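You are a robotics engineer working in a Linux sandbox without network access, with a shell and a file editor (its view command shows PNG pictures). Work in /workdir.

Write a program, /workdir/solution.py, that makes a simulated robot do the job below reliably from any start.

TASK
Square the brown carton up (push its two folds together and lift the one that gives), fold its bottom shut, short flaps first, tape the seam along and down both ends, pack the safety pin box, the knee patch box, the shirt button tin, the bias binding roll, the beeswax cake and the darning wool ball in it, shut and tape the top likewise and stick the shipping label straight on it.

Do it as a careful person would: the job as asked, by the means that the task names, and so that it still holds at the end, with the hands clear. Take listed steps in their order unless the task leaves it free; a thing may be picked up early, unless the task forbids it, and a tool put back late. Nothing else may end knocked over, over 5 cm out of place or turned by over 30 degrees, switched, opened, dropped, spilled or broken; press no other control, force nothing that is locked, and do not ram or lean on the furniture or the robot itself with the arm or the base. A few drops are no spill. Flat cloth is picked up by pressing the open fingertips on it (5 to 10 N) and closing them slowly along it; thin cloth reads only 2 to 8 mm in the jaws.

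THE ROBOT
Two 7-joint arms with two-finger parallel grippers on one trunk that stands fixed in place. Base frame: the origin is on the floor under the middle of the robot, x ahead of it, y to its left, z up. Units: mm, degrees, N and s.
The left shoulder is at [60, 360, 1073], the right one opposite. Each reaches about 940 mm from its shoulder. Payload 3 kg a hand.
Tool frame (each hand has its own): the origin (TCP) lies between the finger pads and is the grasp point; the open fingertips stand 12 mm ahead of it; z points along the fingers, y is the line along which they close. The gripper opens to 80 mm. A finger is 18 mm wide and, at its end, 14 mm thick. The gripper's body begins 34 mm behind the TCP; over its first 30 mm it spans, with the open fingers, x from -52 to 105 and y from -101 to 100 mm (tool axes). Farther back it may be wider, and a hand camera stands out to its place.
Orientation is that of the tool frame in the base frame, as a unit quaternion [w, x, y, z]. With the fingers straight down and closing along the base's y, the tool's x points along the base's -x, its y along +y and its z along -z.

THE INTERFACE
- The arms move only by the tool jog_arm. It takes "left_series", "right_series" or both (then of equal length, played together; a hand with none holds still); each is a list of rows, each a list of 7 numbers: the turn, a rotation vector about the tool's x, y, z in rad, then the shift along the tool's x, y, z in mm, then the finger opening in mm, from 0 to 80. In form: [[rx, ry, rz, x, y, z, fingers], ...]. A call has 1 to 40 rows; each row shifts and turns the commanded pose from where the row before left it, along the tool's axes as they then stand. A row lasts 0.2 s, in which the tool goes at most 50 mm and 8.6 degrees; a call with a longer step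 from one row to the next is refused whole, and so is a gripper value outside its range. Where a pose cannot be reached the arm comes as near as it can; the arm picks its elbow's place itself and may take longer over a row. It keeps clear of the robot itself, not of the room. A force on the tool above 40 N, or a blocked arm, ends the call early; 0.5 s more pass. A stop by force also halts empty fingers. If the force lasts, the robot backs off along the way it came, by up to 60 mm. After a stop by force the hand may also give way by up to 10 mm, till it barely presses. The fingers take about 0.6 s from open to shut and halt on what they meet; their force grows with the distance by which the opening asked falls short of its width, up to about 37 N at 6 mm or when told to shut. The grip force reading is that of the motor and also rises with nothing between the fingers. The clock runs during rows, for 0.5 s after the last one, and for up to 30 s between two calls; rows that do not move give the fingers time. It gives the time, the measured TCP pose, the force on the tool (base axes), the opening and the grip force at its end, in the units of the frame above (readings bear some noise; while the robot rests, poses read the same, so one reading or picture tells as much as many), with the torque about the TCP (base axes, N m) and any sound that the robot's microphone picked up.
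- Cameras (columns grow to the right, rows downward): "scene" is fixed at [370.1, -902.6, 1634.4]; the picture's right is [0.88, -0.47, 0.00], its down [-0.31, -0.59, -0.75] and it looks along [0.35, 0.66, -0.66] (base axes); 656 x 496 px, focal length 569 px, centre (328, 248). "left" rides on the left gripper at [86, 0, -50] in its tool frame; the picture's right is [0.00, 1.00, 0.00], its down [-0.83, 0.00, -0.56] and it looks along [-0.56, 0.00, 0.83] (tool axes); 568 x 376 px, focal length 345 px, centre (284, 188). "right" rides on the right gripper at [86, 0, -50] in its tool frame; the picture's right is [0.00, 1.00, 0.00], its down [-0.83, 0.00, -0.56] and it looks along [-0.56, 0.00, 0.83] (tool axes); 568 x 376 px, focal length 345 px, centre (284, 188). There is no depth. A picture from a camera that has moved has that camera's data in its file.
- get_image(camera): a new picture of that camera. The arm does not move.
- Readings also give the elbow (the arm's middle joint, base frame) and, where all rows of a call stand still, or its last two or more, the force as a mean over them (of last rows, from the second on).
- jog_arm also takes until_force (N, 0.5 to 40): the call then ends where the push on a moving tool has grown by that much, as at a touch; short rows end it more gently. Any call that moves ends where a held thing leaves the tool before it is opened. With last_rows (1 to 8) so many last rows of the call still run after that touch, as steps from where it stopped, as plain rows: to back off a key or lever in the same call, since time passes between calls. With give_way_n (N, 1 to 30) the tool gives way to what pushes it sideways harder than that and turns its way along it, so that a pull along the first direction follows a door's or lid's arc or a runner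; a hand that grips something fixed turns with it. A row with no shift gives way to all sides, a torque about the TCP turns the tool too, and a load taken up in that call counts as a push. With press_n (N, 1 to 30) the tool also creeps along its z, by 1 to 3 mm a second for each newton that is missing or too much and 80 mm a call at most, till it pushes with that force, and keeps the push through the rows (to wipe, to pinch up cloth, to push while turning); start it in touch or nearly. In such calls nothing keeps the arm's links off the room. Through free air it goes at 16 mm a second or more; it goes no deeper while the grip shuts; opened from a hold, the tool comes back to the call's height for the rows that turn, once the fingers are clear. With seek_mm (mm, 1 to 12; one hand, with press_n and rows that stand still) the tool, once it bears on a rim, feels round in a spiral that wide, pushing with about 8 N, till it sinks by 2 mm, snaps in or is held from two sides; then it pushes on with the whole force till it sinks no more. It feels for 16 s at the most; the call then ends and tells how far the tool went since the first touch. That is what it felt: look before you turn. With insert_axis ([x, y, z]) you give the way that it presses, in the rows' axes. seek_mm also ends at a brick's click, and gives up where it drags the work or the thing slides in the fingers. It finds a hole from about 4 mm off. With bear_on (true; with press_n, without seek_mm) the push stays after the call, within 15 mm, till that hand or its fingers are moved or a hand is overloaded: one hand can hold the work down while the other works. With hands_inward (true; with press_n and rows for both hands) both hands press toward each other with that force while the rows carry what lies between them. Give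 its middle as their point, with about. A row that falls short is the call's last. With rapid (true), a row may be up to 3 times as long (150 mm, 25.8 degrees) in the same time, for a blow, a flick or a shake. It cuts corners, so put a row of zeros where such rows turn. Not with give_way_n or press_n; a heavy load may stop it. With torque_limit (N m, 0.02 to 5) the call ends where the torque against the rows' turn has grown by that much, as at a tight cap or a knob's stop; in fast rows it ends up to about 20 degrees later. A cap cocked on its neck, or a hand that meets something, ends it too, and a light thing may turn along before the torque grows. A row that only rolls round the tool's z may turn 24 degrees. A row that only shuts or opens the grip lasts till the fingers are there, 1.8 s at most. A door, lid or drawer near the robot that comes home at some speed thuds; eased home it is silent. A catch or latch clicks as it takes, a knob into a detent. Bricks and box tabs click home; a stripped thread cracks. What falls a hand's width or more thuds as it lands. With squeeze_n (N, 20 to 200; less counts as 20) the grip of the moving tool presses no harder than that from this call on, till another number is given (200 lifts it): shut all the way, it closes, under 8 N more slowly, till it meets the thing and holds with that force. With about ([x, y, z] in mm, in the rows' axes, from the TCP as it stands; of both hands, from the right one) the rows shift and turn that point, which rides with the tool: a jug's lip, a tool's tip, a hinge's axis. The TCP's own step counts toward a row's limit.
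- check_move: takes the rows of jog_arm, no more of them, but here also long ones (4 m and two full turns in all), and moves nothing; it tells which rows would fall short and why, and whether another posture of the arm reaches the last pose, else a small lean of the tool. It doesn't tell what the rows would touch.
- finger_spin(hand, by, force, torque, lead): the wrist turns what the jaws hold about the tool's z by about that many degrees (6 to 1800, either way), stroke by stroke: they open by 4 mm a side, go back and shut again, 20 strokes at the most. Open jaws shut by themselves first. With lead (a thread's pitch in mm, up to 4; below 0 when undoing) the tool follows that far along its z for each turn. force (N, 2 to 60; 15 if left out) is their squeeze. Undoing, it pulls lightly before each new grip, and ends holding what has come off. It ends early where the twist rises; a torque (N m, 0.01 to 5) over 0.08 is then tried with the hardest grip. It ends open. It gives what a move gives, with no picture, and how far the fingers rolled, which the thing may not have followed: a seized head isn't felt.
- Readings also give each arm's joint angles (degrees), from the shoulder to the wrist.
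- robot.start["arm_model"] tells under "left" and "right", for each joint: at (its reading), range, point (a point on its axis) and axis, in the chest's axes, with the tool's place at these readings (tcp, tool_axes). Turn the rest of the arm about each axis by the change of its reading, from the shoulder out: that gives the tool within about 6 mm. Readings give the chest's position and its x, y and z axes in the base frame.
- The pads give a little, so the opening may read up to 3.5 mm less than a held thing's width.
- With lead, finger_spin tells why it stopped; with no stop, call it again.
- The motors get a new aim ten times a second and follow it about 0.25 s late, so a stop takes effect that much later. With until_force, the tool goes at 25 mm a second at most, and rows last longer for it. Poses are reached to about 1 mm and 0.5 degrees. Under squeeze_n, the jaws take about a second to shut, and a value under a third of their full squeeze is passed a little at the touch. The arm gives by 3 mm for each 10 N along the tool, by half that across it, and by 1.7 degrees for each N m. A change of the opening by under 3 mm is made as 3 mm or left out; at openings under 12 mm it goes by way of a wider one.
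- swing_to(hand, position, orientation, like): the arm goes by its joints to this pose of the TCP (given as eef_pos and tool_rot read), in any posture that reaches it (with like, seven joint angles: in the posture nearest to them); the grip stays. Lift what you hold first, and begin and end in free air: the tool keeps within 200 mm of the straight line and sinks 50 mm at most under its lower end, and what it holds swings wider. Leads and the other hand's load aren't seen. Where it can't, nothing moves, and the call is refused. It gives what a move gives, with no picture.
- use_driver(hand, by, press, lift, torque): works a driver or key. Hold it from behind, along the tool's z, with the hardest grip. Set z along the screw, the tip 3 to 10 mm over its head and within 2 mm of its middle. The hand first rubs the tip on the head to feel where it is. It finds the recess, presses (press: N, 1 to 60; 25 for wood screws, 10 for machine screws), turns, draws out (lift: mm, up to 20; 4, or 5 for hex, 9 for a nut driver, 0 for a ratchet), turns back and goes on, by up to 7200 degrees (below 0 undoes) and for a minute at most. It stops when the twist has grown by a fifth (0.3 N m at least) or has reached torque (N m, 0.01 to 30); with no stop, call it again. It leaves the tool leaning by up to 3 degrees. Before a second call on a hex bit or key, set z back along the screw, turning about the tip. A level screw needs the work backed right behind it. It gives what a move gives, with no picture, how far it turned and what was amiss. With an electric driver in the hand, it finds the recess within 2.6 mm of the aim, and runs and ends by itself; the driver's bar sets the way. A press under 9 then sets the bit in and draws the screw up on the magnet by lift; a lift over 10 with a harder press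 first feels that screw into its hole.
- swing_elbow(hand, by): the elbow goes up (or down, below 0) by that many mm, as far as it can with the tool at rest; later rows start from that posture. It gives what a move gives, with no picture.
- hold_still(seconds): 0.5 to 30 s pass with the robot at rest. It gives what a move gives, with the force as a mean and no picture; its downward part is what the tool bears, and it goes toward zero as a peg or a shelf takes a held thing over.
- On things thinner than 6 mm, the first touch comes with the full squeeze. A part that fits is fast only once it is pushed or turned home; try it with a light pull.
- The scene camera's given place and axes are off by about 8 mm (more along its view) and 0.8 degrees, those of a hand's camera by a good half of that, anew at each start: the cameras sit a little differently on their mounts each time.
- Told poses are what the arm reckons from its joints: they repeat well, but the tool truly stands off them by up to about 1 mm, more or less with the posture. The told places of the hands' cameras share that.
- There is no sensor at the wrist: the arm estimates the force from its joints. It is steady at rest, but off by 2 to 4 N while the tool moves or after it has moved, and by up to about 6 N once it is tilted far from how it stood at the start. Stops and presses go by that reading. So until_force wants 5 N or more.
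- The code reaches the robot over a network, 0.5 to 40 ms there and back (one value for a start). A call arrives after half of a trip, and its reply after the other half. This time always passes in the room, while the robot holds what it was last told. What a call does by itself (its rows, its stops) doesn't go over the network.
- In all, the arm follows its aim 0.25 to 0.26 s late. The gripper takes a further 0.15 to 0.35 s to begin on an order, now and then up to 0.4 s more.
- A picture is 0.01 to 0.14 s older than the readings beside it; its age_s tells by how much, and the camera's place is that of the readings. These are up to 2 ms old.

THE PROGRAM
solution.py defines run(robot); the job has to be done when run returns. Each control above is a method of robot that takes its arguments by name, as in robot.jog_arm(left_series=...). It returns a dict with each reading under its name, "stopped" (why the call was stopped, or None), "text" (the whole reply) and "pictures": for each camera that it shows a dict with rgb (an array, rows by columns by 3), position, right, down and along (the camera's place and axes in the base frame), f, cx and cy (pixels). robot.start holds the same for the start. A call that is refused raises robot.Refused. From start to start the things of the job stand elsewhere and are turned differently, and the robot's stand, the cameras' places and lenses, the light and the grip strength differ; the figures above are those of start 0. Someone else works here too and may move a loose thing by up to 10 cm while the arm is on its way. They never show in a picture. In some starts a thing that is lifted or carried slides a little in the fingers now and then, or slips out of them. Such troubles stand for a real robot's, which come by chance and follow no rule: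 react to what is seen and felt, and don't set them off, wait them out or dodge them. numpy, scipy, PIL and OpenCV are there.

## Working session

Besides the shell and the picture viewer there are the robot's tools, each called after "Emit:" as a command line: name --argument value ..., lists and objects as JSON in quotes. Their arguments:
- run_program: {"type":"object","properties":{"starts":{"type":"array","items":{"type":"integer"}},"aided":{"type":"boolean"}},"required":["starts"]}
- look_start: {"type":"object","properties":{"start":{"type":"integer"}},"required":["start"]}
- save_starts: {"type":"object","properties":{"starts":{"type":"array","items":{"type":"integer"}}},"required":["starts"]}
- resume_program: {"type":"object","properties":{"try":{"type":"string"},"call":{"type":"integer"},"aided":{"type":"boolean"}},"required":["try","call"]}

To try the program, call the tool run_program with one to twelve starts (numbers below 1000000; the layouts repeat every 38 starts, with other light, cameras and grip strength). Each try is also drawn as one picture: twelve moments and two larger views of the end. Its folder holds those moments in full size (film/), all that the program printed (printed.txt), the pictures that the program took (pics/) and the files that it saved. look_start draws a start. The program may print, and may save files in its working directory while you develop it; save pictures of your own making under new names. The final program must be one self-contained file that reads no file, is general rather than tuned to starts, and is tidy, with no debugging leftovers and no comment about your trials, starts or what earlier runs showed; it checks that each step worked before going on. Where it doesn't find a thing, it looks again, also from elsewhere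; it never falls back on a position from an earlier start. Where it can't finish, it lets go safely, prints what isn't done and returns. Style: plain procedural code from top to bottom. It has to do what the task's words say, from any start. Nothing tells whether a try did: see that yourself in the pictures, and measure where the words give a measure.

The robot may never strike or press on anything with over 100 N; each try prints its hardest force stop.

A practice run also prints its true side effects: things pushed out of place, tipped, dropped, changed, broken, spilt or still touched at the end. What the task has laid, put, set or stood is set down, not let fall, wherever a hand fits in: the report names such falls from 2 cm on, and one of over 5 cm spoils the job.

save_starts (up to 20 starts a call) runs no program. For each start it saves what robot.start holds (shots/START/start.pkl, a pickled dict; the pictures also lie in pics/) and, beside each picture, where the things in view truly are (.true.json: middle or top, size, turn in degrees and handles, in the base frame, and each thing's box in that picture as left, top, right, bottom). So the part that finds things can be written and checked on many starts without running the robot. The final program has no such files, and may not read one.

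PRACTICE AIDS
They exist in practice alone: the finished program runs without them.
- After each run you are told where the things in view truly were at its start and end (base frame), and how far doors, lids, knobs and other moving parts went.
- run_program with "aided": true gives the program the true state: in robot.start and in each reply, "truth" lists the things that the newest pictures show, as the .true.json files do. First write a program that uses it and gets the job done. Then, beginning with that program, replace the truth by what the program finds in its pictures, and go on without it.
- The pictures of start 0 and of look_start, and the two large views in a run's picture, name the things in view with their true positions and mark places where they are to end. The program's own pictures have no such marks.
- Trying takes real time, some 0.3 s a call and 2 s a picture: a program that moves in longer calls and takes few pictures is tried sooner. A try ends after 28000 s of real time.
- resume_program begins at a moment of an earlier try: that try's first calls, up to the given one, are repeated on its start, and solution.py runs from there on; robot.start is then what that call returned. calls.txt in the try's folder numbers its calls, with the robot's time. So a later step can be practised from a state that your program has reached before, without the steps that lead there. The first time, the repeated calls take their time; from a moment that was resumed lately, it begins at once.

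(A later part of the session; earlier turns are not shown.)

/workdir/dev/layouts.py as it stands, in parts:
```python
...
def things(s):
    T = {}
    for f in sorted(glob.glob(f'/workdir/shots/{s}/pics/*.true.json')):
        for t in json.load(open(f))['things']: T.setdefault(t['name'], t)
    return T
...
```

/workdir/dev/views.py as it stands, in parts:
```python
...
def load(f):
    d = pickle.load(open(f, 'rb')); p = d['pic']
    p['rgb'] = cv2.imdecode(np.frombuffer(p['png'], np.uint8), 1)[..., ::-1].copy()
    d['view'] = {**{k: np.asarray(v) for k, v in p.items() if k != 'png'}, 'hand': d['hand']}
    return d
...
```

```bash
cd /workdir; ls shots | head -50 | tr '\n' ' '; echo; ls dev; ls runs | tail -12; cat dev/dry.py | head -120; cat dev/tv.py
```

```text
0 1 10 11 12 13 14 15 16 17 18 19 2 20 21 22 23 24 25 26 27 28 29 3 30 31 32 33 34 35 36 37 4 5 6 7 8 9 
__pycache__
caps.py
colours.py
cross.py
cross2.py
cross3.py
cross4.py
cross5.py
dry.py
e1.py
e10.py
e11.py
e12.py
e13.py
e14.py
e15.py
e16.py
e17.py
e18.py
e19.py
e2.py
e20.py
e21.py
e22.py
e23.py
e24.py
e25.py
e26.py
e27.py
e28.py
e29.py
e3.py
e30.py
e31.py
e32.py
e33.py
e34.py
e35.py
e36.py
e37.py
e38.py
e39.py
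e4.py
e40.py
e41.py
e42.py
e43.py
e44.py
e45.py
e46.py
e47.py
e5.py
e6.py
e7.py
e8.py
e9.py
edges.pkl
elb.py
fit0.py
gapcalc.py
kin.py
lanes.py
layouts.py
lib0.py
lib1.py
mkedges.py
mont.py
plan_view.py
post.py
reach.py
sw1.py
th.py
track.py
tv.py
views.py
vis.py
x1.py
071_start8
072_start8
073_start8
074_start8
075_start8
076_start8
077_start8
078_start8
079_start1
079_start2
079_start5
079_start9
import sys, glob, pickle, time; sys.path.insert(0, '/workdir/dev')
import kin, caps as CP, layouts as LY
exec("".join(open('/workdir/src/' + f).read() for f in ('a_core.py', 'b_vision.py', 'c_find.py', 'd_job.py')))
np.set_printoptions(precision=0, suppress=True, linewidth=200)
def grid(xs, ys, zs): return block(np.linspace(*xs), np.linspace(*ys), np.linspace(*zs))
HANDPTS = np.vstack([grid((-18, 18, 2), (-101, 101, 9), (-107, -34, 3)), grid((-52, -27, 2), (-20, 20, 2), (-80, -44, 2)), block([72], (-13, 13), (-49, -81)), block([105], (-13, 13), (-62, -81))])
GUNPTS = np.vstack([GUN_ROLL[::2], GUN_ROLLER[::2], GUN_HANDLE]); GUNPTS = np.column_stack([-45 - GUNPTS[:, 0], GUNPTS[:, 1] + 18, 43.5 - GUNPTS[:, 2]])
def layout(s):
    T = LY.things(s)
    for f in glob.glob(f'/workdir/runs/0[67]*_start{s}/truth.pkl'): T.update(pickle.load(open(f, 'rb')))
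    if 'order tray' not in T:
        P = np.array([T[i]['centre'][:2] for i in ITEMS]); u = np.linalg.svd(P - P.mean(0))[2][0]
        T['order tray'] = dict(centre=[*P.mean(0), 887], yaw=yaw_of(u), size=[300, 200, 14])
    lb = T.get('shipping label') or dict(centre=[655, -575, 955], yaw=-90); T['shipping label'] = lb
    if 'teal tape gun' not in T: T['teal tape gun'] = dict(centre=[lb['centre'][0] + 65, lb['centre'][1] + 150, 909], yaw=0)
    if 'brown carton' not in T: g = T['teal tape gun']['centre']; T['brown carton'] = dict(centre=[g[0] - 40, g[1] + 355, 885], yaw=-90)
    if 'label feeder' not in T: T['label feeder'] = dict(centre=[*spot((*lb['centre'][:2], lb['yaw'] + 90), 26, 0, 0)[:2], 917.5], yaw=lb['yaw'], size=[120, 118, 75])
    return T
class Fake:
    Refused = RuntimeError
    def __init__(self, s, T):
        self.start = pickle.load(open('/workdir/shots/0/start.pkl', 'rb')); self.s = s; self.T = T; self.log = {}
        self.q = {h: np.array(self.start[h + '_joint angles']) for h in HANDS}; self.cmd = {h: kin.fk(h, self.q[h])[:2] for h in HANDS}; self.g = {h: 80 for h in HANDS}
        self.obs = {n: (vec(*t['centre'][:2], t['yaw']), np.array(t['size'][:2]) / 2, t['centre'][2] + t['size'][2] / 2) for n, t in T.items() if 'size' in t and 'carton' not in n and 'gun' not in n and n != 'shipping label'}
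        g = T['teal tape gun']; g = vec(*g['centre'][:2], g['yaw'])
        for n, (x, y, hx, hy, top) in {'gun roll': (36.6, 9, 54, 54, 938), 'gun handle': (-94, -18, 60, 11, 927), 'gun nose': (115, -25, 38, 38, 935)}.items(): self.obs[n] = (vec(*spot(g, x, y, 0)[:2], g[2]), vec(hx, hy), top)
    def who(self):
        f = sys._getframe(1); w = []
        while f:
            if f.f_code.co_filename == '<string>' and f.f_code.co_name not in ('move', 'swing', 'fingers', 'park', 'both', 'need', 'set_elbow', '<listcomp>'): w.append(f"{f.f_code.co_name}:{f.f_lineno - OFF}")
            f = f.f_back
        return w[0] + '@' + w[-1].split(':')[0][:8]
    def note(self, kind, v, extra=''):
        k = (self.w, kind)
        if k not in self.log or v < self.log[k][0]: self.log[k] = (v, extra)
    def judge(self, moving, carton=False):
        gun = state.get('holding') == 'gun'
        C = {h: CP.caps(h, self.q[h], gun and h == 'right') for h in HANDS}
        d, a, b = CP.clear(C['left'], C['right'], True); self.note('arms', d + 5, a + '/' + b)
        for h in moving:
            r = kin.M[h]['range']; sl = np.minimum(self.q[h] - r[:, 0], r[:, 1] - self.q[h]); self.note('slack ' + h[0], sl.min() * 2, f'j{sl.argmin() + 1} {self.q[h]}')
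            p, R = self.cmd[h]; P, rad, nm = CP.pts({k: v for k, v in C[h].items() if k not in ('body', 'cam', 'fing', 'handle', 'roll')})
            H = np.vstack([HANDPTS] + ([GUNPTS] if gun and h == 'right' and R[2, 2] > -.95 else [])); P = np.vstack([P, p + H @ R.T]); rad = np.r_[rad, np.zeros(len(H))]; nm = np.r_[nm, ['hand'] * len(HANDPTS), ['gun'] * (len(H) - len(HANDPTS))]
            z = np.where(P[:, 0] + rad > state.get('edge', 0), P[:, 2] - rad - BENCH, 999); self.note('obs ' + h[0], z.min(), 'bench/' + nm[z.argmin()])
            P = np.vstack([P, p + block([0], (-50, 50), [12]) @ R.T]) if carton else P; rad = np.r_[rad, np.zeros(len(P) - len(rad))]; nm = np.r_[nm, ['tip'] * (len(P) - len(nm))]
            for n, (pl, half, top) in {**self.obs, **(state.get('cbox', {}) if carton else {})}.items():
                if 'gun' in n and (gun or 'gun' in self.w) or n == state.get('item') or n in state.get('gone', ()): continue
                L = (P[:, :2] - pl[:2]) @ np.array(sides(pl))[:, :2].T
                hd = np.linalg.norm(L, axis=1) - half[0] if n == 'gun roll' or half[0] == half[1] else np.linalg.norm(np.maximum(np.abs(L) - half, 0), axis=1) + np.minimum((np.abs(L) - half).max(1), 0)
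                vz = P[:, 2] - top; dd = np.where((hd > 0) & (vz > 0), np.hypot(hd, vz), np.maximum(hd, vz)) - rad; self.note('obs ' + h[0], dd.min(), n + '/' + nm[dd.argmin()])
    def reply(self):
        r = {'stopped': None, 'text': ''}
        for h in HANDS:
            x, y, z, w = Rotation.from_matrix(self.cmd[h][1]).as_quat()
            r.update({h + '_eef_pos': self.cmd[h][0], h + '_tool_rot': [w, x, y, z], h + '_ft_force': [0, 0, 14], h + '_finger_gap': self.g[h], h + '_joint angles': self.q[h]})
        return r
    def jog_arm(self, **kw):
        self.w = self.who(); hs = [h for h in HANDS if h + '_series' in kw]; n = len(kw[hs[0] + '_series'])
        for i in range(n):
            for h in hs:
                row = kw[h + '_series'][i]; p, R = self.cmd[h]; self.cmd[h] = p + R @ row[3:6], R @ Rotation.from_rotvec(row[:3]).as_matrix(); self.g[h] = row[6]
                self.q[h], e, a = kin.ik(h, *self.cmd[h], self.q[h], 25, 1.0); self.note('REACH ' + h[0], 20 - 10 * max(e, a), str(self.q[h]))
            if i % 3 == 0 or i == n - 1: self.judge(hs)
        if VERB and any(v in self.w for v in VERB): print('  ', self.w, *[f"{h[0]} {self.cmd[h][0]} q{self.q[h]} e{arm_shape(h, self.q[h], self.cmd[h])[2]:.0f}" for h in hs])
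        return self.reply()
    def swing_to(self, hand, position, orientation, like):
        self.w = self.who(); w, x, y, z = orientation; self.cmd[hand] = np.array(position), Rotation.from_quat([x, y, z, w]).as_matrix()
        q0 = self.q[hand]; q1, e, a = kin.ik(hand, *self.cmd[hand], like); goal = self.cmd[hand]; w0 = self.w; self.w = 'SW ' + w0
        for k in np.linspace(0, 1, 9)[1:-1]:
            self.q[hand] = q0 + (q1 - q0) * k; self.cmd[hand] = kin.fk(hand, self.q[hand])[:2]; self.judge([hand], True)
        self.q[hand] = q1; self.cmd[hand] = goal; self.w = w0; self.note('REACH ' + hand[0], 20 - 10 * max(e, a), str(self.q[hand])); self.judge([hand])
        if VERB and any(v in self.w for v in VERB): print('  ', self.w, 'swing', hand[0], self.cmd[hand][0], self.q[hand], round(arm_shape(hand, self.q[hand], self.cmd[hand])[2]))
        return self.reply()
OFF = sum(len(open('/workdir/src/' + f).readlines()) for f in ('a_core.py', 'b_vision.py', 'c_find.py'))
def need(c, why):
    if not c and 'posture' in why: r = state['robot']; r.w = r.who(); print('NO POSTURE', r.s, r.w); raise Trouble(why)
def heard(s): return True
def photo(h): return None
def still_there(*a): return True
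def find_carton(guess, form, hands):
    C = carton_parts(form, {'flat': 2, 'lying': 32, 'sleeve': 32}.get(form, 90), state['flaps'] if form == 'open' else [88 * (form in ('shut', 'bottom up'))] * 4).reshape(-1, 3); lo, hi = C.min(0), C.max(0)
    state['cbox'] = {'CARTON': (vec(*spot(guess, *(lo + hi)[:2] / 2, 0)[:2], guess[2]), (hi - lo)[:2] / 2, BENCH + hi[2])}
    return np.array(guess, float), {'flat': 2, 'lying': 32, 'sleeve': 32}.get(form, 90)
def find_again(name, hand):
    if name in ITEMS: state['gone'] = state.get('gone', ()) + (name,)
    return state[name]
def survey():
    T = state['robot'].T
    for n, m in (('tray', 'order tray'), ('tape gun', 'teal tape gun'), ('label', 'shipping label'), *[(i, i) for i in ITEMS]): state[n] = vec(*T[m]['centre'][:2], T[m]['yaw'] + 90 * (n == 'label'))
    c = T['brown carton']; c = vec(*c['centre'][:2], c['yaw']); g = T['teal tape gun']['centre'][0]
    state['edge'] = EDGE.get(state['robot'].s, min(585, round((T['shipping label']['centre'][0] - 99 - 35) / 50) * 50 + 35))
    for h in HANDS: park(h)
    return vec(*spot(c, 75, 0, 0)[:2], c[2] + 90)
EDGE = pickle.load(open('/workdir/dev/edges.pkl', 'rb')) if glob.glob('/workdir/dev/edges.pkl') else {}
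def one(s):
    T = layout(s)
    if any(n not in T for n in ('teal tape gun', 'order tray', 'brown carton', 'shipping label', *ITEMS)): print('skip', s); return s, {}
    r = Fake(s, T); begin(r)
    try: [step() for _, step in STEPS]
    except Trouble as t: print('TROUBLE', s, t, r.w)
    w = working_place(); print(s, state['edge'], w, packing_place(w), end=';  '); return s, r.log
if __name__ == '__main__':
    from multiprocessing import Pool
    starts = eval(sys.argv[1]); limit = float(sys.argv[2]); VERB = sys.argv[3:]; out = {}
    for s, lg in Pool(2).map(one, starts):
        for k, (v, extra) in lg.items(): out.setdefault(k, []).append((v, s, extra))
    for k, L in out.items():
        bad = sorted(x for x in L if x[0] < limit)
        if bad and not ('feeder' in bad[0][2] and bad[0][0] > 2): print(f"{k[0]:26s}{k[1]:9s} {bad[0][0]:5.0f} {bad[0][2]}  {len(bad)}: {[b[1] for b in bad[:5]]}")
import sys, time; sys.path.insert(0, '/workdir/dev')
from views import *
exec(open('/workdir/src/a_core.py').read() + open('/workdir/src/b_vision.py').read())
np.set_printoptions(precision=1, suppress=True, linewidth=200)
def getviews(run):
    ds = [load(f) for f in sorted(glob.glob(run + '/views/*.pkl'))]; ds = [d for d in ds if d['hand'] != 'scene']
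    for d in ds: d['view'] = coloured(d['view'], d['reading'].get(d['hand'] + '_finger_gap', 80))
    return ds
def true_place(T, name):
    t = T[{'tray': 'order tray', 'tape gun': 'teal tape gun', 'label': 'shipping label', 'flat carton': 'brown carton'}.get(name, name)]
    p = vec(*t['centre'][:2], t['yaw'])
    if name == 'flat carton': p = vec(*spot(p, 75, 0, 0)[:2], p[2] + 90)
    if name == 'label': p[2] += 90
    return p
def err(p, T, name):
    if p is None: return None
    d = p[:3] - true_place(T, name); d[2] = wrap(d[2], THINGS[name][2]) if THINGS[name][2] > 1 else 0; return d
def draw(view, parts, colour):
    im = view['rgb'].copy(); w, n, pts = silhouette(view, parts); off = edge_offsets(view, colour, pts, n, 3)
    for p, o in zip(pts, off): cv2.circle(im, (int(p[0] + .5), int(p[1] + .5)), 1, (0, 0, 255) if abs(o) < 2 else (255, 0, 0), -1)
    return im
if __name__ == '__main__':
    E = {}; SH = {}
    for run in sorted(glob.glob('/workdir/runs/' + sys.argv[1])):
        T = pickle.load(open(run + '/truth.pkl', 'rb')); V = [d['view'] for d in getviews(run)]
        state['mount'] = {h: np.zeros(6) for h in HANDS}; t0 = time.time()
        g = likely_places('flat carton', V[:2], (640, -50), 400)[0]; g[2] = true_place(T, 'flat carton')[2] + err(g, T, 'flat carton')[2]
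        x, share = fit_shape(lambda x: placed(carton_parts('flat', x[3], [0] * 4), x), 'brown', np.r_[g, 2], (10, 10, 5, .5), V[2:8], True)
        s = f"{run[-7:]} flat {err(x, T, 'flat carton')} {x[3]:.1f} {share:.2f} {time.time() - t0:.1f}s"; E.setdefault('flat', []).append(err(x, T, 'flat carton'))
        for name in list(THINGS)[:-1]:
            for tag, views in (('far', V[:2]), ('near', {'tape gun': V[8:9], 'label': V[9:10], 'knee patch box': V[10:11]}.get(name, V[10:12]))):
                if not views or name == 'tray' and tag == 'near': continue
                tp = true_place(T, 'tray' if tag == 'far' and name in ITEMS else name); e = err(find_in(name, views, tp, 130 if tag == 'near' else 220), T, name); SH.setdefault(name + ' ' + tag, []).append(state['share'][:2] if e is not None and np.abs(e[:2]).max() < 5 else [-state['share'][0], 0])
                if e is None or np.abs(e).max() > 5: s += f" | {name} {tag} {e}"
                else: E.setdefault(name + ' ' + tag, []).append(e)
        print(s)
    for k, v in E.items(): print(f"{k:24s}", len(v), np.mean(v, 0), np.std(v, 0), np.abs(v).max(0), *[f'{a:.2f}/{b:.2f}' for a, b in sorted(SH.get(k, []))[:4]], 'second', max([b for a, b in SH.get(k, [(0, 0)])]))
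```

```bash
cd /workdir; cat runs/079_start9/log.txt | cut -c1-220 | sed -n 1,80p
```

```text
==== 0 finding the things call 0 cpu 0 0
[1] look_down:502 swi t=6 |r 719,-420,1271.0 F=0.0,1.1,-1.9 g=80.0 q=1,-0,-7,102,5,44,-188 C[550, -35, 882]/30/0 
[2] look_down:503 photo right
[3] look_down:502 swi t=8 |r 519,-420,1270.4 F=0.3,0.0,-0.2 g=80.0 q=-6,-36,-2,136,4,46,-190
[4] look_down:503 photo right
[5] park:277 swi t=13 |r 420,-430,1230.2 F=1.3,1.1,-0.7 g=80.0 q=-12,-34,1,128,0,86,-11
[6] look_down:502 swi t=18 |l 719,290,1270.1 F=-3.0,1.0,-0.9 g=80.0 q=8,-0,-1,102,-5,45,-171
[7] look_down:503 photo left
[8] look_down:502 swi t=20 |l 519,291,1270.3 F=-0.1,1.7,0.3 g=80.0 q=12,-36,-2,135,-10,47,-165
[9] look_down:503 photo left
[10] park:277 swi t=25 |l 420,430,1229.8 F=-0.7,0.7,0.5 g=80.0 q=-11,-34,-0,128,-0,86,-10
   find flat carton [617.7   3.7 -59.5] [0.83, 0.82, 0.81] true None
[11] survey:563 swi t=29 |l 576,3,1210.3 F=0.1,2.6,-1.7 g=80.0 q=25,-3,14,111,-27,47,-127 C[550, -35, 882]/30/0 BWk=178 
[12] survey:564 photo left
[13] survey:563 swi t=31 |l 618,204,1146.2 F=1.2,-0.9,-1.7 g=80.0 q=11,2,1,106,11,70,-81
[14] survey:564 photo left
[15] survey:563 swi t=35 |l 467,4,1177.2 F=2.2,0.7,-1.0 g=80.0 q=24,-4,16,108,1,76,40 C[550, -35, 882]/30/0 
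[16] survey:564 photo left
[17] park:277 swi t=37 |l 420,430,1230.4 F=2.0,-0.4,-0.7 g=80.0 q=-10,-34,-0,128,-0,86,-11
[18] survey:563 swi t=40 |r 576,5,1210.4 F=-1.2,1.4,0.2 g=80.0 q=23,-2,16,110,-28,48,-126 C[550, -35, 882]/30/0 BWk=178 
[19] survey:564 photo right
[20] survey:563 swi t=43 |r 618,-196,1146.5 F=0.4,-1.5,0.9 g=80.0 q=10,2,3,106,10,70,-80
[21] survey:564 photo right
[22] survey:563 swi t=46 |r 467,4,1176.7 F=0.9,0.7,0.2 g=80.0 q=23,-3,18,107,1,76,41
[23] survey:564 photo right
[24] park:277 swi t=49 |r 420,-429,1230.0 F=1.2,0.6,-1.2 g=80.0 q=-11,-34,0,128,0,86,-11 C[550, -35, 882]/30/0 
   fit flat [617.7   3.7 120.5] -> [613.3   2.3 119.8] shear 1.8 share 0.99 
   find tape gun [ 544.1 -435.2   -2.2] [0.81, 0.66, 0.52] true ([546.0, -435.0, 909.0], -3.0)
   find label [ 504.6 -598.8  -30.3] [0.96, 0.46, 0.45] true ([506.0, -598.0, 955.0], -120.0)
   find tray [613.1 294.2   6. ] [0.98, 0.84, 0.79] true ([615.0, 294.0, 887.0], 6.0)
   find safety pin box [526.6 239.2  10. ] [1.0, 1.0, 1.0] true ([528.0, 239.0, 896.0], 10.0)
   find knee patch box [618.3 248.7   1.8] [1.0, 1.0, 1.0] true ([620.0, 249.0, 898.0], 2.0)
   find shirt button tin [710.  258.4   0. ] [0.96, 0.96, 0.0] true ([711.0, 258.0, 897.0], 10.0)
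   find bias binding roll [517.3 330.7   0. ] [1.0, 1.0, 0.23] true ([518.0, 330.0, 899.0], 2.0)
   find beeswax cake [609.  340.7   7. ] [1.0, 0.0, 0.0] true ([610.0, 340.0, 896.0], 10.0)
   find darning wool ball [701.1 349.9  -0. ] [1.0, 1.0, 0.02] true ([701.0, 350.0, 901.0], 2.0)
==== 1 squaring the carton up call 24 cpu 7 [613.3   2.3 119.8]
[25] make_room:666 swi t=57 |r 613,2,1069.0 F=-0.3,0.9,-0.2 g=80.0 q=31,20,2,92,-1,68,-26 C[550, -35, 882]/30/0 BWk=178 
[26] make_room:667 jog t=59 |r 613,3,914.5 F=-0.4,0.1,-0.2 g=80.0
[27] make_room:668 jog t=60 |r 614,3,905.5 F=-5.8,-4.5,18.5 g=80.0
[28] make_room:669 jog t=69 |r 661,-119,905.6 F=0.5,4.9,15.7 g=79.2 C[585, -67, 882]/-14/0 BWk=178 
[29] make_room:669 jog t=70 |r 665,-132,905.4 F=0.0,5.1,15.8 g=79.2 C[594, -68, 882]/-20/0 BWk=178 
[30] make_room:670 jog t=72 |r 664,-135,1068.6 F=-0.1,0.6,-1.7 g=80.0 C[593, -69, 882]/-20/0 BWk=178 
[31] square_up:704 swi t=77 |r 664,-343,1063.6 F=1.1,0.3,-2.3 g=80.0 q=4,10,-1,107,-6,64,-84
[32] square_up:705 swi t=80 |l 664,75,1060.8 F=0.2,1.1,-1.4 g=80.0 q=21,20,3,94,7,63,-70
[33] find_carton:590 photo left C[593, -69, 882]/-20/0 
[34] find_carton:590 photo right
   fit flat [ 664. -135.    0.] -> [743.8 -63.3 -21.1] shear 1.8 share 0.43 
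   fit flat [741.3 -57.8 -19.8] -> [742.4 -57.7 -20.2] shear 2.4 share 0.62 
[35] park:277 swi t=88 |l 420,430,1230.0 F=3.0,0.7,-1.5 g=80.0 q=-10,-34,-1,128,-0,86,-10 C[593, -69, 882]/-20/0 BWk=178 
[36] make_room:666 swi t=93 |r 742,-58,1068.7 F=-0.7,1.0,-0.8 g=80.0 q=25,40,-2,61,1,79,34
[37] make_room:667 jog t=95 |r 742,-57,914.7 F=0.3,0.8,-0.2 g=80.0
[38] make_room:668 jog t=96 |r 743,-58,904.8 F=-5.1,-0.9,13.4 g=79.8 C[594, -69, 886]/-20/2 BWk=178 
[39] make_room:669 jog t=101 |r 666,-132,904.6 F=3.8,5.9,13.9 g=80.0 C[530, -188, 886]/-1/2 BWk=178 
[40] make_room:670 jog t=103 |r 664,-135,1068.9 F=1.4,0.3,-0.8 g=80.0 C[527, -190, 882]/-1/0 BWk=178 
[41] square_up:704 swi t=106 |r 664,-343,1062.6 F=1.1,2.0,-2.0 g=80.0 q=1,10,2,107,-7,64,-84
[42] square_up:705 swi t=109 |l 664,75,1060.0 F=0.9,1.8,-0.3 g=80.0 q=22,20,2,94,8,63,-70
[43] find_carton:590 photo left
[44] find_carton:590 photo right
   fit flat [ 664. -135.    0.] -> [ 664.1 -131.4   -1.1] shear 2.1 share 0.34 
   fit flat [ 537.6 -253.9   -0.9] -> [ 530.7 -253.9   -1.7] shear 1.9 share 0.57 
[45] park:277 swi t=118 |l 420,430,1230.5 F=1.1,0.3,-0.5 g=80.0 q=-10,-34,-1,128,-0,86,-10
[46] make_room:666 swi t=122 |r 531,-254,1069.5 F=0.7,0.5,-1.3 g=80.0 q=11,-11,1,131,0,60,13
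[47] make_room:667 jog t=123 |r 531,-254,913.8 F=1.0,0.1,-0.3 g=80.0
[48] make_room:668 jog t=125 |r 531,-254,903.8 F=-6.3,-2.5,17.5 g=80.0 C[528, -190, 882]/-1/0 BWk=178 
[49] make_room:669 jog t=132 |r 666,-136,903.9 F=-1.2,-1.6,14.3 g=80.0 C[663, -72, 882]/-1/0 BWk=178 
[50] make_room:670 jog t=134 |r 664,-135,1068.5 F=0.0,1.0,-1.3 g=80.0 C[662, -72, 882]/-1/0 BWk=178 
[51] square_up:704 swi t=137 |r 664,-343,1063.6 F=0.1,1.0,0.4 g=80.0 q=-2,10,5,106,-8,64,-83
[52] square_up:705 swi t=141 |l 664,77,1060.4 F=0.7,0.2,-0.7 g=80.0 q=22,20,2,95,8,63,-70 C[662, -72, 882]/-1/0 
[53] find_carton:590 photo left
[54] find_carton:590 photo right
   fit flat [ 664. -135.    0.] -> [ 667.4 -135.2   -2.4] shear 2.1 share 0.36 
   fit flat [ 7.599e+02 -1.470e+01 -3.000e-01] -> [762.2 -14.2   0. ] shear 1.6 share 0.73 
[55] park:277 swi t=149 |l 420,431,1230.1 F=0.4,0.6,-0.8 g=80.0 q=-10,-34,-1,128,-0,86,-11
[56] square_up:704 swi t=151 |r 762,-222,1062.6 F=1.0,1.7,-0.8 g=80.0 q=12,33,1,72,-6,76,-75 C[662, -72, 882]/-1/0 BWk=178 
[57] square_up:705 swi t=154 |l 762,196,1060.0 F=0.7,0.0,-0.5 g=80.0 q=11,31,0,76,8,71,-81
[58] find_carton:590 photo left
[59] find_carton:590 photo right
   fit flat [762.2 -14.2   0. ] -> [ 7.704e+02 -1.430e+01 -4.000e-01] shear 2.1 share 0.38 
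   fit flat [ 669.2 -134.3   -1. ] -> [ 669.6 -134.5   -1.1] shear 1.7 share 0.55 
```

```bash
cd /workdir; cat dev/layouts.py | head -30; python3 - <<'E'
import sys; sys.path.insert(0,'dev')
import layouts as LY
for s in range(38):
    T=LY.things(s)
    def f(n):
        t=T.get(n); return '-' if not t else f"{[round(v) for v in t['centre'][:2]]}/{t['yaw']:.0f}"
    print(s, 'carton',f('brown carton'),'tray',f('order tray'),'gun',f('teal tape gun'),'label',f('shipping label'))
E
```

```text
import json, glob, numpy as np, math
def things(s):
    T = {}
    for f in sorted(glob.glob(f'/workdir/shots/{s}/pics/*.true.json')):
        for t in json.load(open(f))['things']: T.setdefault(t['name'], t)
    return T
def rect(c, size, yaw):
    u = np.array([math.cos(math.radians(yaw)), math.sin(math.radians(yaw))]); w = np.array([-u[1], u[0]])
    return np.array([np.array(c[:2]) + u*a*size[0]/2 + w*b*size[1]/2 for a, b in ((-1,-1),(1,-1),(1,1),(-1,1))])
ITEMS = ["safety pin box", "knee patch box", "shirt button tin", "bias binding roll", "beeswax cake", "darning wool ball"]
if __name__ == '__main__':
    import cv2
    W = np.full((5*250, 8*200, 3), 255, np.uint8)
    for s in range(38):
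        T = things(s); ox, oy = s % 8 * 200, s // 8 * 250
        px = lambda P: np.array([[ox + 100 - (p[1]+50)/7, oy + 200 - (p[0]-300)/7*1.0] for p in P]).astype(np.int32)
        c = T.get('brown carton')
        if c:
            u = np.array([math.cos(math.radians(c['yaw'])), math.sin(math.radians(c['yaw']))])
            cv2.polylines(W, [px(rect(np.array(c['centre'][:2]) + 75*u, (370, 242), c['yaw']))], True, (30, 80, 160), 1)
        for n, col in (('teal tape gun', (128,128,0)), ('order tray', (0,120,255)), ('shipping label', (0,0,0))) + tuple((i, (0,0,255)) for i in ITEMS):
            if n in T: cv2.polylines(W, [px(rect(T[n]['centre'], T[n]['size'], T[n]['yaw']))], True, col, 1)
        for y in (360, -360): cv2.circle(W, tuple(px([(60, y)])[0]), 3, (0,0,0), -1)
        cv2.circle(W, tuple(px([(660, 0)])[0]), 2, (255,0,0), -1)
        cv2.putText(W, str(s), (ox+5, oy+100), 0, 0.5, (0,0,0))
        g = T.get('teal tape gun'); lb = T.get('shipping label')
        its = np.array([T[i]['centre'] for i in ITEMS if i in T])
        print(s, c and (c['centre'][:2], c['yaw']), 'gun', g and (g['centre'][:2], g['yaw']), 'label', lb and (lb['centre'][:2], lb['yaw']), 'items', len(its), its[:, :2].min(0), its[:, :2].max(0))
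    cv2.imwrite('/tmp/m.png', W[60:])
0 carton [670, -89]/-70 tray [743, 187]/0 gun - label [648, -592]/-83
1 carton [646, -92]/-75 tray - gun [651, -435]/2 label [610, -585]/-111
2 carton [535, -10]/-90 tray [565, 292]/-17 gun - label [484, -510]/-90
3 carton [714, 76]/-80 tray - gun [751, -334]/-5 label [722, -508]/-102
4 carton [672, -91]/-97 tray - gun - label [621, -604]/-68
5 carton [625, -128]/-106 tray - gun - label [574, -632]/-103
6 carton [658, 21]/-81 tray [759, 289]/172 gun - label [691, -504]/-88
7 carton [685, -10]/-90 tray - gun [710, -369]/0 label [634, -510]/-90
8 carton [655, 56]/-54 tray - gun [729, -338]/7 label [669, -505]/-89
9 carton [550, -35]/30 tray [615, 294]/6 gun [546, -435]/-3 label [506, -598]/-120
10 carton - tray [623, 304]/166 gun - label [559, -489]/-72
11 carton [731, 75]/-90 tray [700, 401]/9 gun [701, -276]/-1 label [604, -435]/-89
12 carton - tray - gun - label [589, -507]/-67
13 carton [554, 33]/-63 tray [706, 332]/-147 gun - label [582, -505]/-111
14 carton [535, 40]/-90 tray [555, 285]/0 gun - label [484, -460]/-90
15 carton [578, 26]/-72 tray [624, 360]/-100 gun [596, -318]/-4 label [567, -488]/-97
16 carton [604, -55]/-28 tray [662, 287]/-22 gun - label [585, -606]/-65
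17 carton [690, -13]/-60 tray [740, 288]/-168 gun - label [687, -560]/-73
18 carton [595, -21]/-54 tray - gun [647, -373]/5 label [577, -530]/-103
19 carton [625, -80]/-104 tray [769, 235]/19 gun - label [541, -574]/-93
20 carton [635, -60]/-90 tray - gun - label [584, -560]/-90
21 carton [685, -110]/-90 tray - gun - label [634, -610]/-90
22 carton - tray [697, 212]/-142 gun [621, -479]/4 label [510, -637]/-111
23 carton [605, 81]/-79 tray - gun [629, -293]/-3 label [488, -450]/-84
24 carton [680, 0]/-74 tray [724, 332]/154 gun - label [670, -535]/-91
25 carton - tray [680, 226]/174 gun - label [542, -578]/-92
26 carton [703, -57]/-80 tray - gun [710, -419]/0 label -
27 carton [685, -60]/-90 tray - gun - label [634, -560]/-90
28 carton [708, -118]/-69 tray - gun - label [625, -626]/-78
29 carton [645, 76]/-78 tray - gun [715, -270]/-1 label [600, -431]/-111
30 carton [589, -96]/-88 tray [615, 259]/3 gun [623, -423]/-4 label [485, -593]/-92
31 carton [635, -110]/-90 tray [717, 180]/-93 gun - label [584, -610]/-90
32 carton [585, 40]/-90 tray [601, 394]/-15 gun - label [534, -460]/-90
33 carton - tray [597, 383]/11 gun [566, -326]/-9 label [462, -503]/-103
34 carton [707, -126]/-100 tray [746, 138]/2 gun [774, -470]/1 label [641, -643]/-74
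35 carton [650, 2]/-89 tray [595, 349]/91 gun - label [543, -463]/-87
36 carton [535, 40]/-90 tray - gun - label [484, -460]/-90
37 carton [735, -60]/-90 tray - gun - label [684, -560]/-90
```

```bash
cd /workdir; grep -n "tape_seam" runs/079_start5/log.txt | cut -c1-330 | tail -34; grep -n "TROUBLE" runs/079_start5/log.txt
```

```text
107:[87] tape_seam:966 jog t=192 |l 597,0,1063.0 F=1.0,-0.3,12.5 g=35.0 |r 593,-274,1276.1 F=-4.1,1.0,-2.1 g=21.9 C[516, -81, 1001]/-85/90 
108:[88] tape_seam:967 jog t=193 |l 597,0,1063.0 F=1.1,-0.2,12.5 g=35.0 |r 590,-240,1187.5 F=-3.8,1.7,-1.1 g=21.9
109:[89] tape_seam:968 jog t=194 |l 597,0,1063.0 F=0.7,0.3,12.9 g=35.0 |r 589,-218,1187.6 F=-3.5,0.4,0.1 g=21.9
110:[90] tape_seam:969 jog t=195 |l 597,0,1063.0 F=0.9,0.5,12.4 g=35.0 |r 588,-212,1187.8 F=-4.2,-4.1,-1.3 g=21.9
111:[91] tape_seam:970 jog t=201 |l 597,0,1063.0 F=1.2,0.7,13.3 g=35.0 |r 583,-153,1249.7 F=-4.3,1.8,5.0 g=21.9 <heard: rip, rip, rip>
112:[92] tape_seam:976 jog t=202 |l 596,1,1094.3 F=-0.2,-0.6,-0.8 g=35.5 |r 584,-153,1249.7 F=-4.0,2.2,5.0 g=21.9 C[515, -81, 1001]/-85/90 
113:[93] tape_seam:977 jog t=206 |l 561,500,1277.9 F=0.9,-1.5,-1.5 g=35.5 |r 584,-153,1249.7 F=-4.4,1.9,5.8 g=21.9 C[516, -81, 1001]/-85/90 
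114:[94] tape_seam:978 swi t=210 |l 560,500,1277.8 F=1.7,-0.5,-1.0 g=35.5 |r 584,-153,1249.7 F=-3.8,1.8,5.8 g=21.9 q=26,-27,-35,118,-13,60,-5
115:[95] tape_seam:979 jog t=217 |r 558,158,1190.4 F=-4.0,-0.5,3.0 g=21.9 <heard: rip, rip, rip, rip, rip, rip>
116:[96] tape_seam:982 jog t=220 |r 554,218,1089.4 F=-3.7,2.3,1.9 g=21.9
117:[97] tape_seam:983 jog t=225 |l 582,-59,1080.9 F=-0.9,-0.5,-0.9 g=19.6
118:[98] tape_seam:984 jog t=226 |l 582,-60,1061.3 F=0.2,-2.0,-0.3 g=19.6
123:[103] tape_seam:986 jog t=232 |l 583,-61,1060.8 F=1.5,-2.6,11.6 g=19.6 |r 550,232,1082.7 F=-4.5,8.7,-0.2 g=21.9 <heard: rip> C[516, -82, 1001]/-86/90 
124:[104] tape_seam:987 jog t=234 |l 582,-61,1060.8 F=0.5,-2.9,12.1 g=19.6 |r 554,209,1088.7 F=-5.0,3.7,-1.7 g=21.9 <heard: rip> C[516, -83, 1001]/-86/90 
125:[105] tape_seam:989 jog t=235 |l 582,-61,1060.8 F=0.7,-3.0,11.6 g=19.6 |r 554,217,1088.8 F=-3.4,1.0,-1.4 g=21.9
126:[106] tape_seam:990 jog t=237 |l 582,-59,1080.1 F=0.4,-1.5,-1.0 g=19.6 C[515, -82, 1001]/-85/90 
127:[107] tape_seam:991 jog t=242 |l 560,500,1278.3 F=0.3,-2.7,-1.9 g=19.6
128:[108] tape_seam:992 jog t=246 |r 556,193,1274.4 F=-3.0,0.6,-0.6 g=21.9 <heard: snap>
129:[109] tape_seam:994 jog t=250 |r 589,-210,1302.5 F=-4.7,0.3,-3.1 g=21.9
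346:[298] tape_seam:966 jog t=674 |l 593,1,989.1 F=0.4,-0.5,12.0 g=35.7 |r 583,-274,1202.3 F=-2.0,2.0,-2.4 g=21.9
347:[299] tape_seam:967 jog t=676 |l 593,1,989.1 F=0.1,-0.4,12.2 g=35.7 |r 582,-240,1114.1 F=-2.4,1.0,-3.3 g=21.9
348:[300] tape_seam:968 jog t=677 |l 593,1,989.1 F=0.3,-1.0,12.1 g=35.7 |r 582,-218,1114.3 F=-4.0,2.1,-3.8 g=21.9
349:[301] tape_seam:969 jog t=678 |l 593,1,989.1 F=0.3,-0.6,11.9 g=35.7 |r 582,-211,1114.3 F=-2.7,-1.8,-3.6 g=21.9
350:[302] tape_seam:970 jog t=684 |l 593,1,989.1 F=0.0,-1.1,12.3 g=35.7 |r 580,-154,1175.8 F=-4.0,1.2,-2.7 g=21.9 <heard: rip>
351:[303] tape_seam:976 jog t=685 |l 593,2,1022.1 F=1.1,-1.1,-1.5 g=36.3 |r 580,-153,1177.7 F=-3.9,1.7,4.0 g=21.9 <heard: rip>
352:[304] tape_seam:977 jog t=689 |l 560,498,1205.1 F=0.2,-1.4,-0.3 g=36.3 |r 580,-154,1177.6 F=-4.2,1.6,5.1 g=21.9
353:[305] tape_seam:978 swi t=693 |l 560,500,1204.6 F=0.6,-2.2,-0.7 g=36.3 |r 581,-153,1177.3 F=-2.8,2.2,4.9 g=21.9 q=34,-30,-44,128,-21,50,-1
354:[306] tape_seam:979 jog t=700 |r 574,159,1118.5 F=-4.0,1.5,1.8 g=21.9 <heard: rip, rip, rip, rip, rip>
355:[307] tape_seam:982 jog t=702 |r 573,219,1017.4 F=-4.8,1.4,1.0 g=21.9
356:[308] tape_seam:983 jog t=709 |l 583,-59,1060.7 F=-1.1,-2.1,-0.7 g=20.1 <left hand out of reach, approached as far as the arm can: row 21 (row 21: joint 1 at its end (1 is at the shoulder); short by 4.0 mm and 1.0 degrees)>
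357:TROUBLE a pose was out of reach ['tape_top:1180', 'tape_seam:983']
357:TROUBLE a pose was out of reach ['tape_top:1180', 'tape_seam:983']
```

```bash
cd /workdir; cat dev/kin.py; cat dev/caps.py | head -50; tail -22 runs/079_start1/log.txt | cut -c1-250; grep -n "<tray\|<order" runs/079_start1/log.txt | cut -c1-250
```

```text
import math, pickle
import numpy as np
from scipy.spatial.transform import Rotation as Rot
_st = pickle.load(open('/workdir/shots/0/start.pkl','rb'))
MODEL = _st['arm_model']; CHEST = np.array([0,0,1073.0])
M = {h: {k: np.array(v, float) for k, v in MODEL[h].items()} for h in MODEL}
for h in M:
    M[h]['axis'] /= np.linalg.norm(M[h]['axis'], axis=1)[:, None]
    a = M[h]['axis']
    M[h]['K'] = np.array([[[0,-v[2],v[1]],[v[2],0,-v[0]],[-v[1],v[0],0]] for v in a])
    M[h]['KK'] = M[h]['K'] @ M[h]['K']
def fk(h, q):
    m = M[h]; d = np.radians(q - m['at'])
    Rs = np.eye(3) + np.sin(d)[:,None,None]*m['K'] + (1-np.cos(d))[:,None,None]*m['KK']
    R = np.eye(3); t = CHEST.copy(); P = np.empty((7,3)); A = np.empty((7,3))
    for i in range(7):
        P[i] = R @ m['point'][i] + t; A[i] = R @ m['axis'][i]
        R = R @ Rs[i]; t = P[i] - R @ m['point'][i]
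    return R @ m['tcp'] + t, R @ m['tool_axes'].T, P, A
def rotvec(E):
    v = np.array([E[2,1]-E[1,2], E[0,2]-E[2,0], E[1,0]-E[0,1]])/2
    s = np.linalg.norm(v); c = (np.trace(E)-1)/2
    if s < 1e-6: return v if c > 0 else Rot.from_matrix(E).as_rotvec()
    return v/s*math.atan2(s,c)
def ik(h, p, R, q0, iters=60, margin=3.0, centre=0.0):
    m = M[h]; lo = m['range'][:,0]+margin; hi = m['range'][:,1]-margin
    q = np.clip(np.array(q0,float), lo, hi); mid = (lo+hi)/2
    for it in range(iters):
        t, T, P, A = fk(h, q)
        e = np.r_[(p-t)/300, rotvec(R @ T.T)]
        n = np.linalg.norm(e)
        if n < 5e-4 and (centre == 0 or it > 15): break
        J = np.vstack([np.cross(A, t-P).T/300, A.T])
        if n > 0.4: e = e*0.4/n
        free = np.ones(7)
        for _ in range(2):
            Jf = J*free
            Ji = Jf.T @ np.linalg.inv(Jf @ Jf.T + 1e-3*np.eye(6))
            dq = Ji @ e
            if centre and it < iters - 8:
                g = -centre*free*((q-mid)/(hi-lo)*2)**5
                dq += g - Ji @ (Jf @ g)
            qn = q + np.degrees(dq)
            bad = ((qn < lo) & (q <= lo+1e-6)) | ((qn > hi) & (q >= hi-1e-6))
            if not bad.any(): break
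            free[bad] = 0
        q = np.clip(qn, lo, hi)
    t, T, P, A = fk(h, q)
    return q, np.linalg.norm(p-t), math.degrees(np.linalg.norm(rotvec(R @ T.T)))
HOME = {h: M[h]['at'].copy() for h in M}
def slack(h, q):
    r = M[h]['range']; return float(np.minimum(q-r[:,0], r[:,1]-q).min())
def ik_any(h, p, R, n=12, seed=0):
    rng = np.random.default_rng(seed); out = []
    r = M[h]['range']
    for i in range(n):
        q0 = HOME[h] if i == 0 else HOME[h] + rng.normal(0, 1, 7)*[50,30,60,30,70,40,90]
        q, e, a = ik(h, p, R, q0, centre=0.3)
        if e < 1 and a < 0.5: out.append(q)
    return out
if __name__ == '__main__':
    import time
    for h in M:
        print(h, fk(h, np.zeros(7))[2].round(0), fk(h, np.zeros(7))[3].round(2), fk(h, np.zeros(7))[0], fk(h, np.zeros(7))[1].round(2))
    t, T, P, A = fk('right', np.array([3.4, 53.0, 1.0, 24.5, 1.1, 126.9, 4.5])); print(t, Rot.from_matrix(T).as_quat(), P[3])
    t0=time.time(); print(ik('right', np.array([700,-100,900.]), np.diag([-1.,1,-1]), HOME['right']), time.time()-t0)
from kin import *
exec(open('/workdir/dev/lib0.py').read())
def caps(h, q, gun=False):
    t, T, P, A = fk(h, q); L = lambda *v: t + T @ vec(*v)
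    S_, E, W = P[1], P[3], P[5]
    up = A[2] * np.sign(A[2] @ (E - S_)); fo = A[4] * np.sign(A[4] @ (W - E)); s = -A[5]
    E = E - A[3] * ((E - S_) @ A[3]); W = P[4] + fo * ((W - P[4]) @ fo); S_ = vec(60, 360 if h == 'left' else -360, 1073)
    out = {'upper': (S_, S_ + up * 250, 62), 'upper2': (S_ + up * 250, E, 58), 'elbow': (E - A[3] * 55, E + A[3] * 55, 58), 'fore0': (E, W - fo * 310, 58), 'fore1': (W - fo * 310, W - fo * 220, 57),
           'fore2': (W - fo * 210 + s * 45, W - fo * 50 + s * 85, 32), 'wrist': (W - s * 10, W + s * 75, 52), 'link6': (W, L(0, 0, -207), 48),
           'link7': (L(0, 0, -245), L(0, 0, -135), 45), 'body': (L(0, -75, -68), L(0, 75, -68), 33), 'cam': (L(20, 0, -85), L(90, 0, -65), 24), 'fing': (L(0, -40, -10), L(0, 40, -10), 18)}
    if gun: out.update(handle=(L(95, 0, 14), L(-180, -30, 14), 22), roll=(L(-80, 26, 14), L(-80, 26, 15), 58))
    return out
_s = np.linspace(0, 1, 12)[:, None]
def pts(c):
    return np.concatenate([a + (b - a) * _s for a, b, r in c.values()]), np.repeat([r for a, b, r in c.values()], 12), np.repeat(list(c), 12)
def clear(A, B, name=False):
    p, r, n = pts(A); q, s, m = pts(B)
    D = np.linalg.norm(p[:, None] - q[None], axis=2) - r[:, None] - s[None]
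    i, j = np.unravel_index(D.argmin(), D.shape)
    return (round(D[i, j]), str(n[i]), str(m[j])) if name else D[i, j]
if __name__ == '__main__':
    import vis, glob
    for run, ns in (('030', (93, 95, 96, 97, 98)), ('031', (104, 105)), ('058', range(264, 280)), ('041', (149,))):
        st = pickle.load(open(f'../runs/{run}_start8/states.pkl', 'rb'))
        for n in ns:
            if n in st:
                r = pickle.loads(st[n])[2]; q = {h: np.array(r[h + '_joint angles']) for h in HANDS}
                print(run, n, clear(caps('left', q['left']), caps('right', q['right']), True), r['right_ft_force'], 'leant' in r['text'], 'meet' in r['text'])
    st = pickle.load(open(f'../runs/058_start8/states.pkl', 'rb')); r = pickle.loads(st[max(st)])[2]
    c = vis.load(sorted(glob.glob('../runs/058_start8/pics/*_scene.png'))[-1]); im = cv2.resize(c['rgb'], None, fx=2, fy=2); ov = im.copy()
    for h, col in (('left', (255, 0, 0)), ('right', (0, 0, 255))):
        p, rr, n = pts(caps(h, np.array(r[h + '_joint angles']), h == 'right'))
        for x, k in zip(p[::2], rr[::2]):
            d = (x - c['position']) @ c['along']; u = vis.project(c, x) * 2
            cv2.circle(ov, (int(u[0]), int(u[1])), int(2 * k * c['f'] / d), col, 1)
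    vis.save((im * .5 + ov * .5).astype(np.uint8)[:800, :900], '/tmp/m.png')
[166] look_at_carton:603 swi t=395 |l 467,124,1203.7 F=1.1,-0.8,1.0 g=30.4 q=28,-22,0,125,4,68,-23 C[644, 27, 927]/-35/90 LTF=-47 
[167] look_at_carton:603 swi t=397 |r 467,-193,1203.5 F=-0.8,-1.5,-1.2 g=40.3 q=20,-27,0,129,6,70,-31 C[644, 27, 927]/-35/90 LTF=-47 RTF=-47 
[168] find_carton:590 photo left
[169] find_carton:590 photo right
   fit open [600. -35.  55.] -> [599.5 -35.9  55.3] shear 89.5 share 0.92 [  3. -46.  -2. -54.]
[170] splay_flaps:857 swi t=400 |r 565,-87,1129.7 F=-0.5,-1.7,-0.4 g=40.3 q=80,-10,-52,123,1,46,-28
[171] splay_flaps:857 swi t=403 |l 635,15,1130.3 F=2.2,0.8,-1.0 g=30.4 q=0,26,33,80,6,80,-95
[172] splay_flaps:858 jog t=405 |l 635,15,1042.5 F=1.8,-0.6,0.0 g=40.3 |r 565,-86,1042.6 F=-0.8,0.4,2.0 g=40.3
[173] splay_flaps:860 jog t=413 |l 674,72,971.2 F=1.8,0.9,0.9 g=40.3 |r 525,-144,970.1 F=-1.5,-0.7,1.0 g=40.3 C[643, 26, 927]/-35/90 BTFk=-111 FTF=-108 
[174] splay_flaps:860 jog t=415 |l 674,73,1011.8 F=3.8,0.9,-0.5 g=40.3 |r 525,-145,1011.8 F=-2.6,-1.2,0.6 g=40.3 C[643, 26, 927]/-35/90 BTFk=-76 FTF=-74 RTF=-47 
[175] splay_flaps:861 jog t=417 |l 674,72,1129.2 F=2.7,0.9,-2.8 g=40.3 |r 525,-144,1130.2 F=0.0,-0.2,-0.3 g=40.3 C[643, 26, 927]/-35/90 BTFk=-76 FTF=-74 LTF=-47 RTF=-47 
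[176] look_at_carton:603 swi t=419 |l 466,123,1203.3 F=1.3,-0.1,-0.2 g=40.3 q=28,-22,1,125,4,68,-22 C[643, 26, 927]/-35/90 BTFk=-76 LTF=-47 RTF=-47 
[177] look_at_carton:603 swi t=422 |r 466,-194,1203.4 F=-0.7,-0.8,0.3 g=40.3 q=20,-27,0,129,6,70,-32 C[643, 26, 927]/-35/90 BTFk=-76 FTF=-74 LTF=-47 RTF=-47 
[178] find_carton:590 photo left
[179] find_carton:590 photo right
   fit open [599.5 -35.9  55.3] -> [599.5 -35.9  55.8] shear 89.7 share 0.90 [-80. -48. -74. -52.]
==== 6 packing call 179 cpu 27 [599.5 -35.9  55.8]
[180] park:277 swi t=424 |r 420,-430,1229.9 F=-0.5,0.1,-0.9 g=40.3 q=-10,-34,-0,128,-0,86,-11 C[643, 26, 927]/-35/90 BTFk=-76 FTF=-74 LTF=-47 
TROUBLE no posture reaches a pose ['pack_items:1162', 'pack:1046', 'take_item:1028']
[181] run:1266 photo scene
[182] run:1266 photo left
[183] run:1266 photo right
```

```bash
cd /workdir; grep -n " <[a-z]* \[" runs/079_start1/log.txt | cut -c1-330; python3 - <<'E'
import pickle,glob
last=None
for f in sorted(glob.glob('runs/079_start1/views/*.pkl')):
    d=pickle.load(open(f,'rb')); t=d['known'].get('order tray'); 
    if t and (t['centre'],t['yaw'])!=last: print(d['n'],d['who'][:2],t['centre'],t['yaw']); last=(t['centre'],t['yaw'])
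E
cat dev/views.py
```

```text
41:[28] make_room:669 jog t=64 |r 627,-136,904.5 F=4.7,-5.9,15.4 g=80.0 C[608, -66, 882]/-74/0 BWk=178  <pin [735, 138, 896]/22/0> <patch [823, 166, 898]/14/0> <button [911, 194, 897]/22/0> <binding [707, 225, 899]/14/0> <beeswax [795, 253, 896]/22/0> <wool [883, 281, 901]/14/0>
110:[90] take_gun:943 jog t=202 |l 590,38,1063.0 F=1.6,0.2,12.7 g=34.8 |r 607,-454,1143.8 F=-1.0,-0.8,-4.2 g=22.0 <tape [650, -435, 1129]/2/1>
135:[115] put_gun_back:948 jog t=277 |r 607,-453,942.6 F=-1.8,-1.3,-2.6 g=22.0 <tape [651, -434, 928]/2/0>
136:[116] put_gun_back:949 jog t=278 |r 607,-453,923.6 F=-2.7,-0.5,-0.7 g=22.0 <tape [651, -434, 909]/2/0>
2 ['look_down:503', 'survey:550'] [811.0, 204.0, 887.0] 20.0
import pickle, glob, sys, cv2, numpy as np
def load(f):
    d = pickle.load(open(f, 'rb')); p = d['pic']
    p['rgb'] = cv2.imdecode(np.frombuffer(p['png'], np.uint8), 1)[..., ::-1].copy()
    d['view'] = {**{k: np.asarray(v) for k, v in p.items() if k != 'png'}, 'hand': d['hand']}
    return d
def sheet(ims, cols=3, scale=1.0, path='/tmp/m.png'):
    h, w = int(376 * scale), int(568 * scale)
    ims = [cv2.resize(i, (w, h), interpolation=cv2.INTER_AREA) for i in ims]
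    ims += [np.zeros_like(ims[0])] * (-len(ims) % cols)
    cv2.imwrite(path, np.vstack([np.hstack(ims[i:i + cols]) for i in range(0, len(ims), cols)])[..., ::-1])
if __name__ == '__main__':
    run = glob.glob(f'/workdir/runs/{sys.argv[1]}*')[0]; want = [int(v) for v in sys.argv[4:]]
    ds = [load(f) for f in sorted(glob.glob(run + '/views/*.pkl')) if not want or int(f[-7:-4]) in want]
    sheet([cv2.putText(d['view']['rgb'].copy(), str(d['n']), (5, 25), 0, .8, (255, 0, 255), 2) for d in ds], int(sys.argv[2]), float(sys.argv[3]))
```

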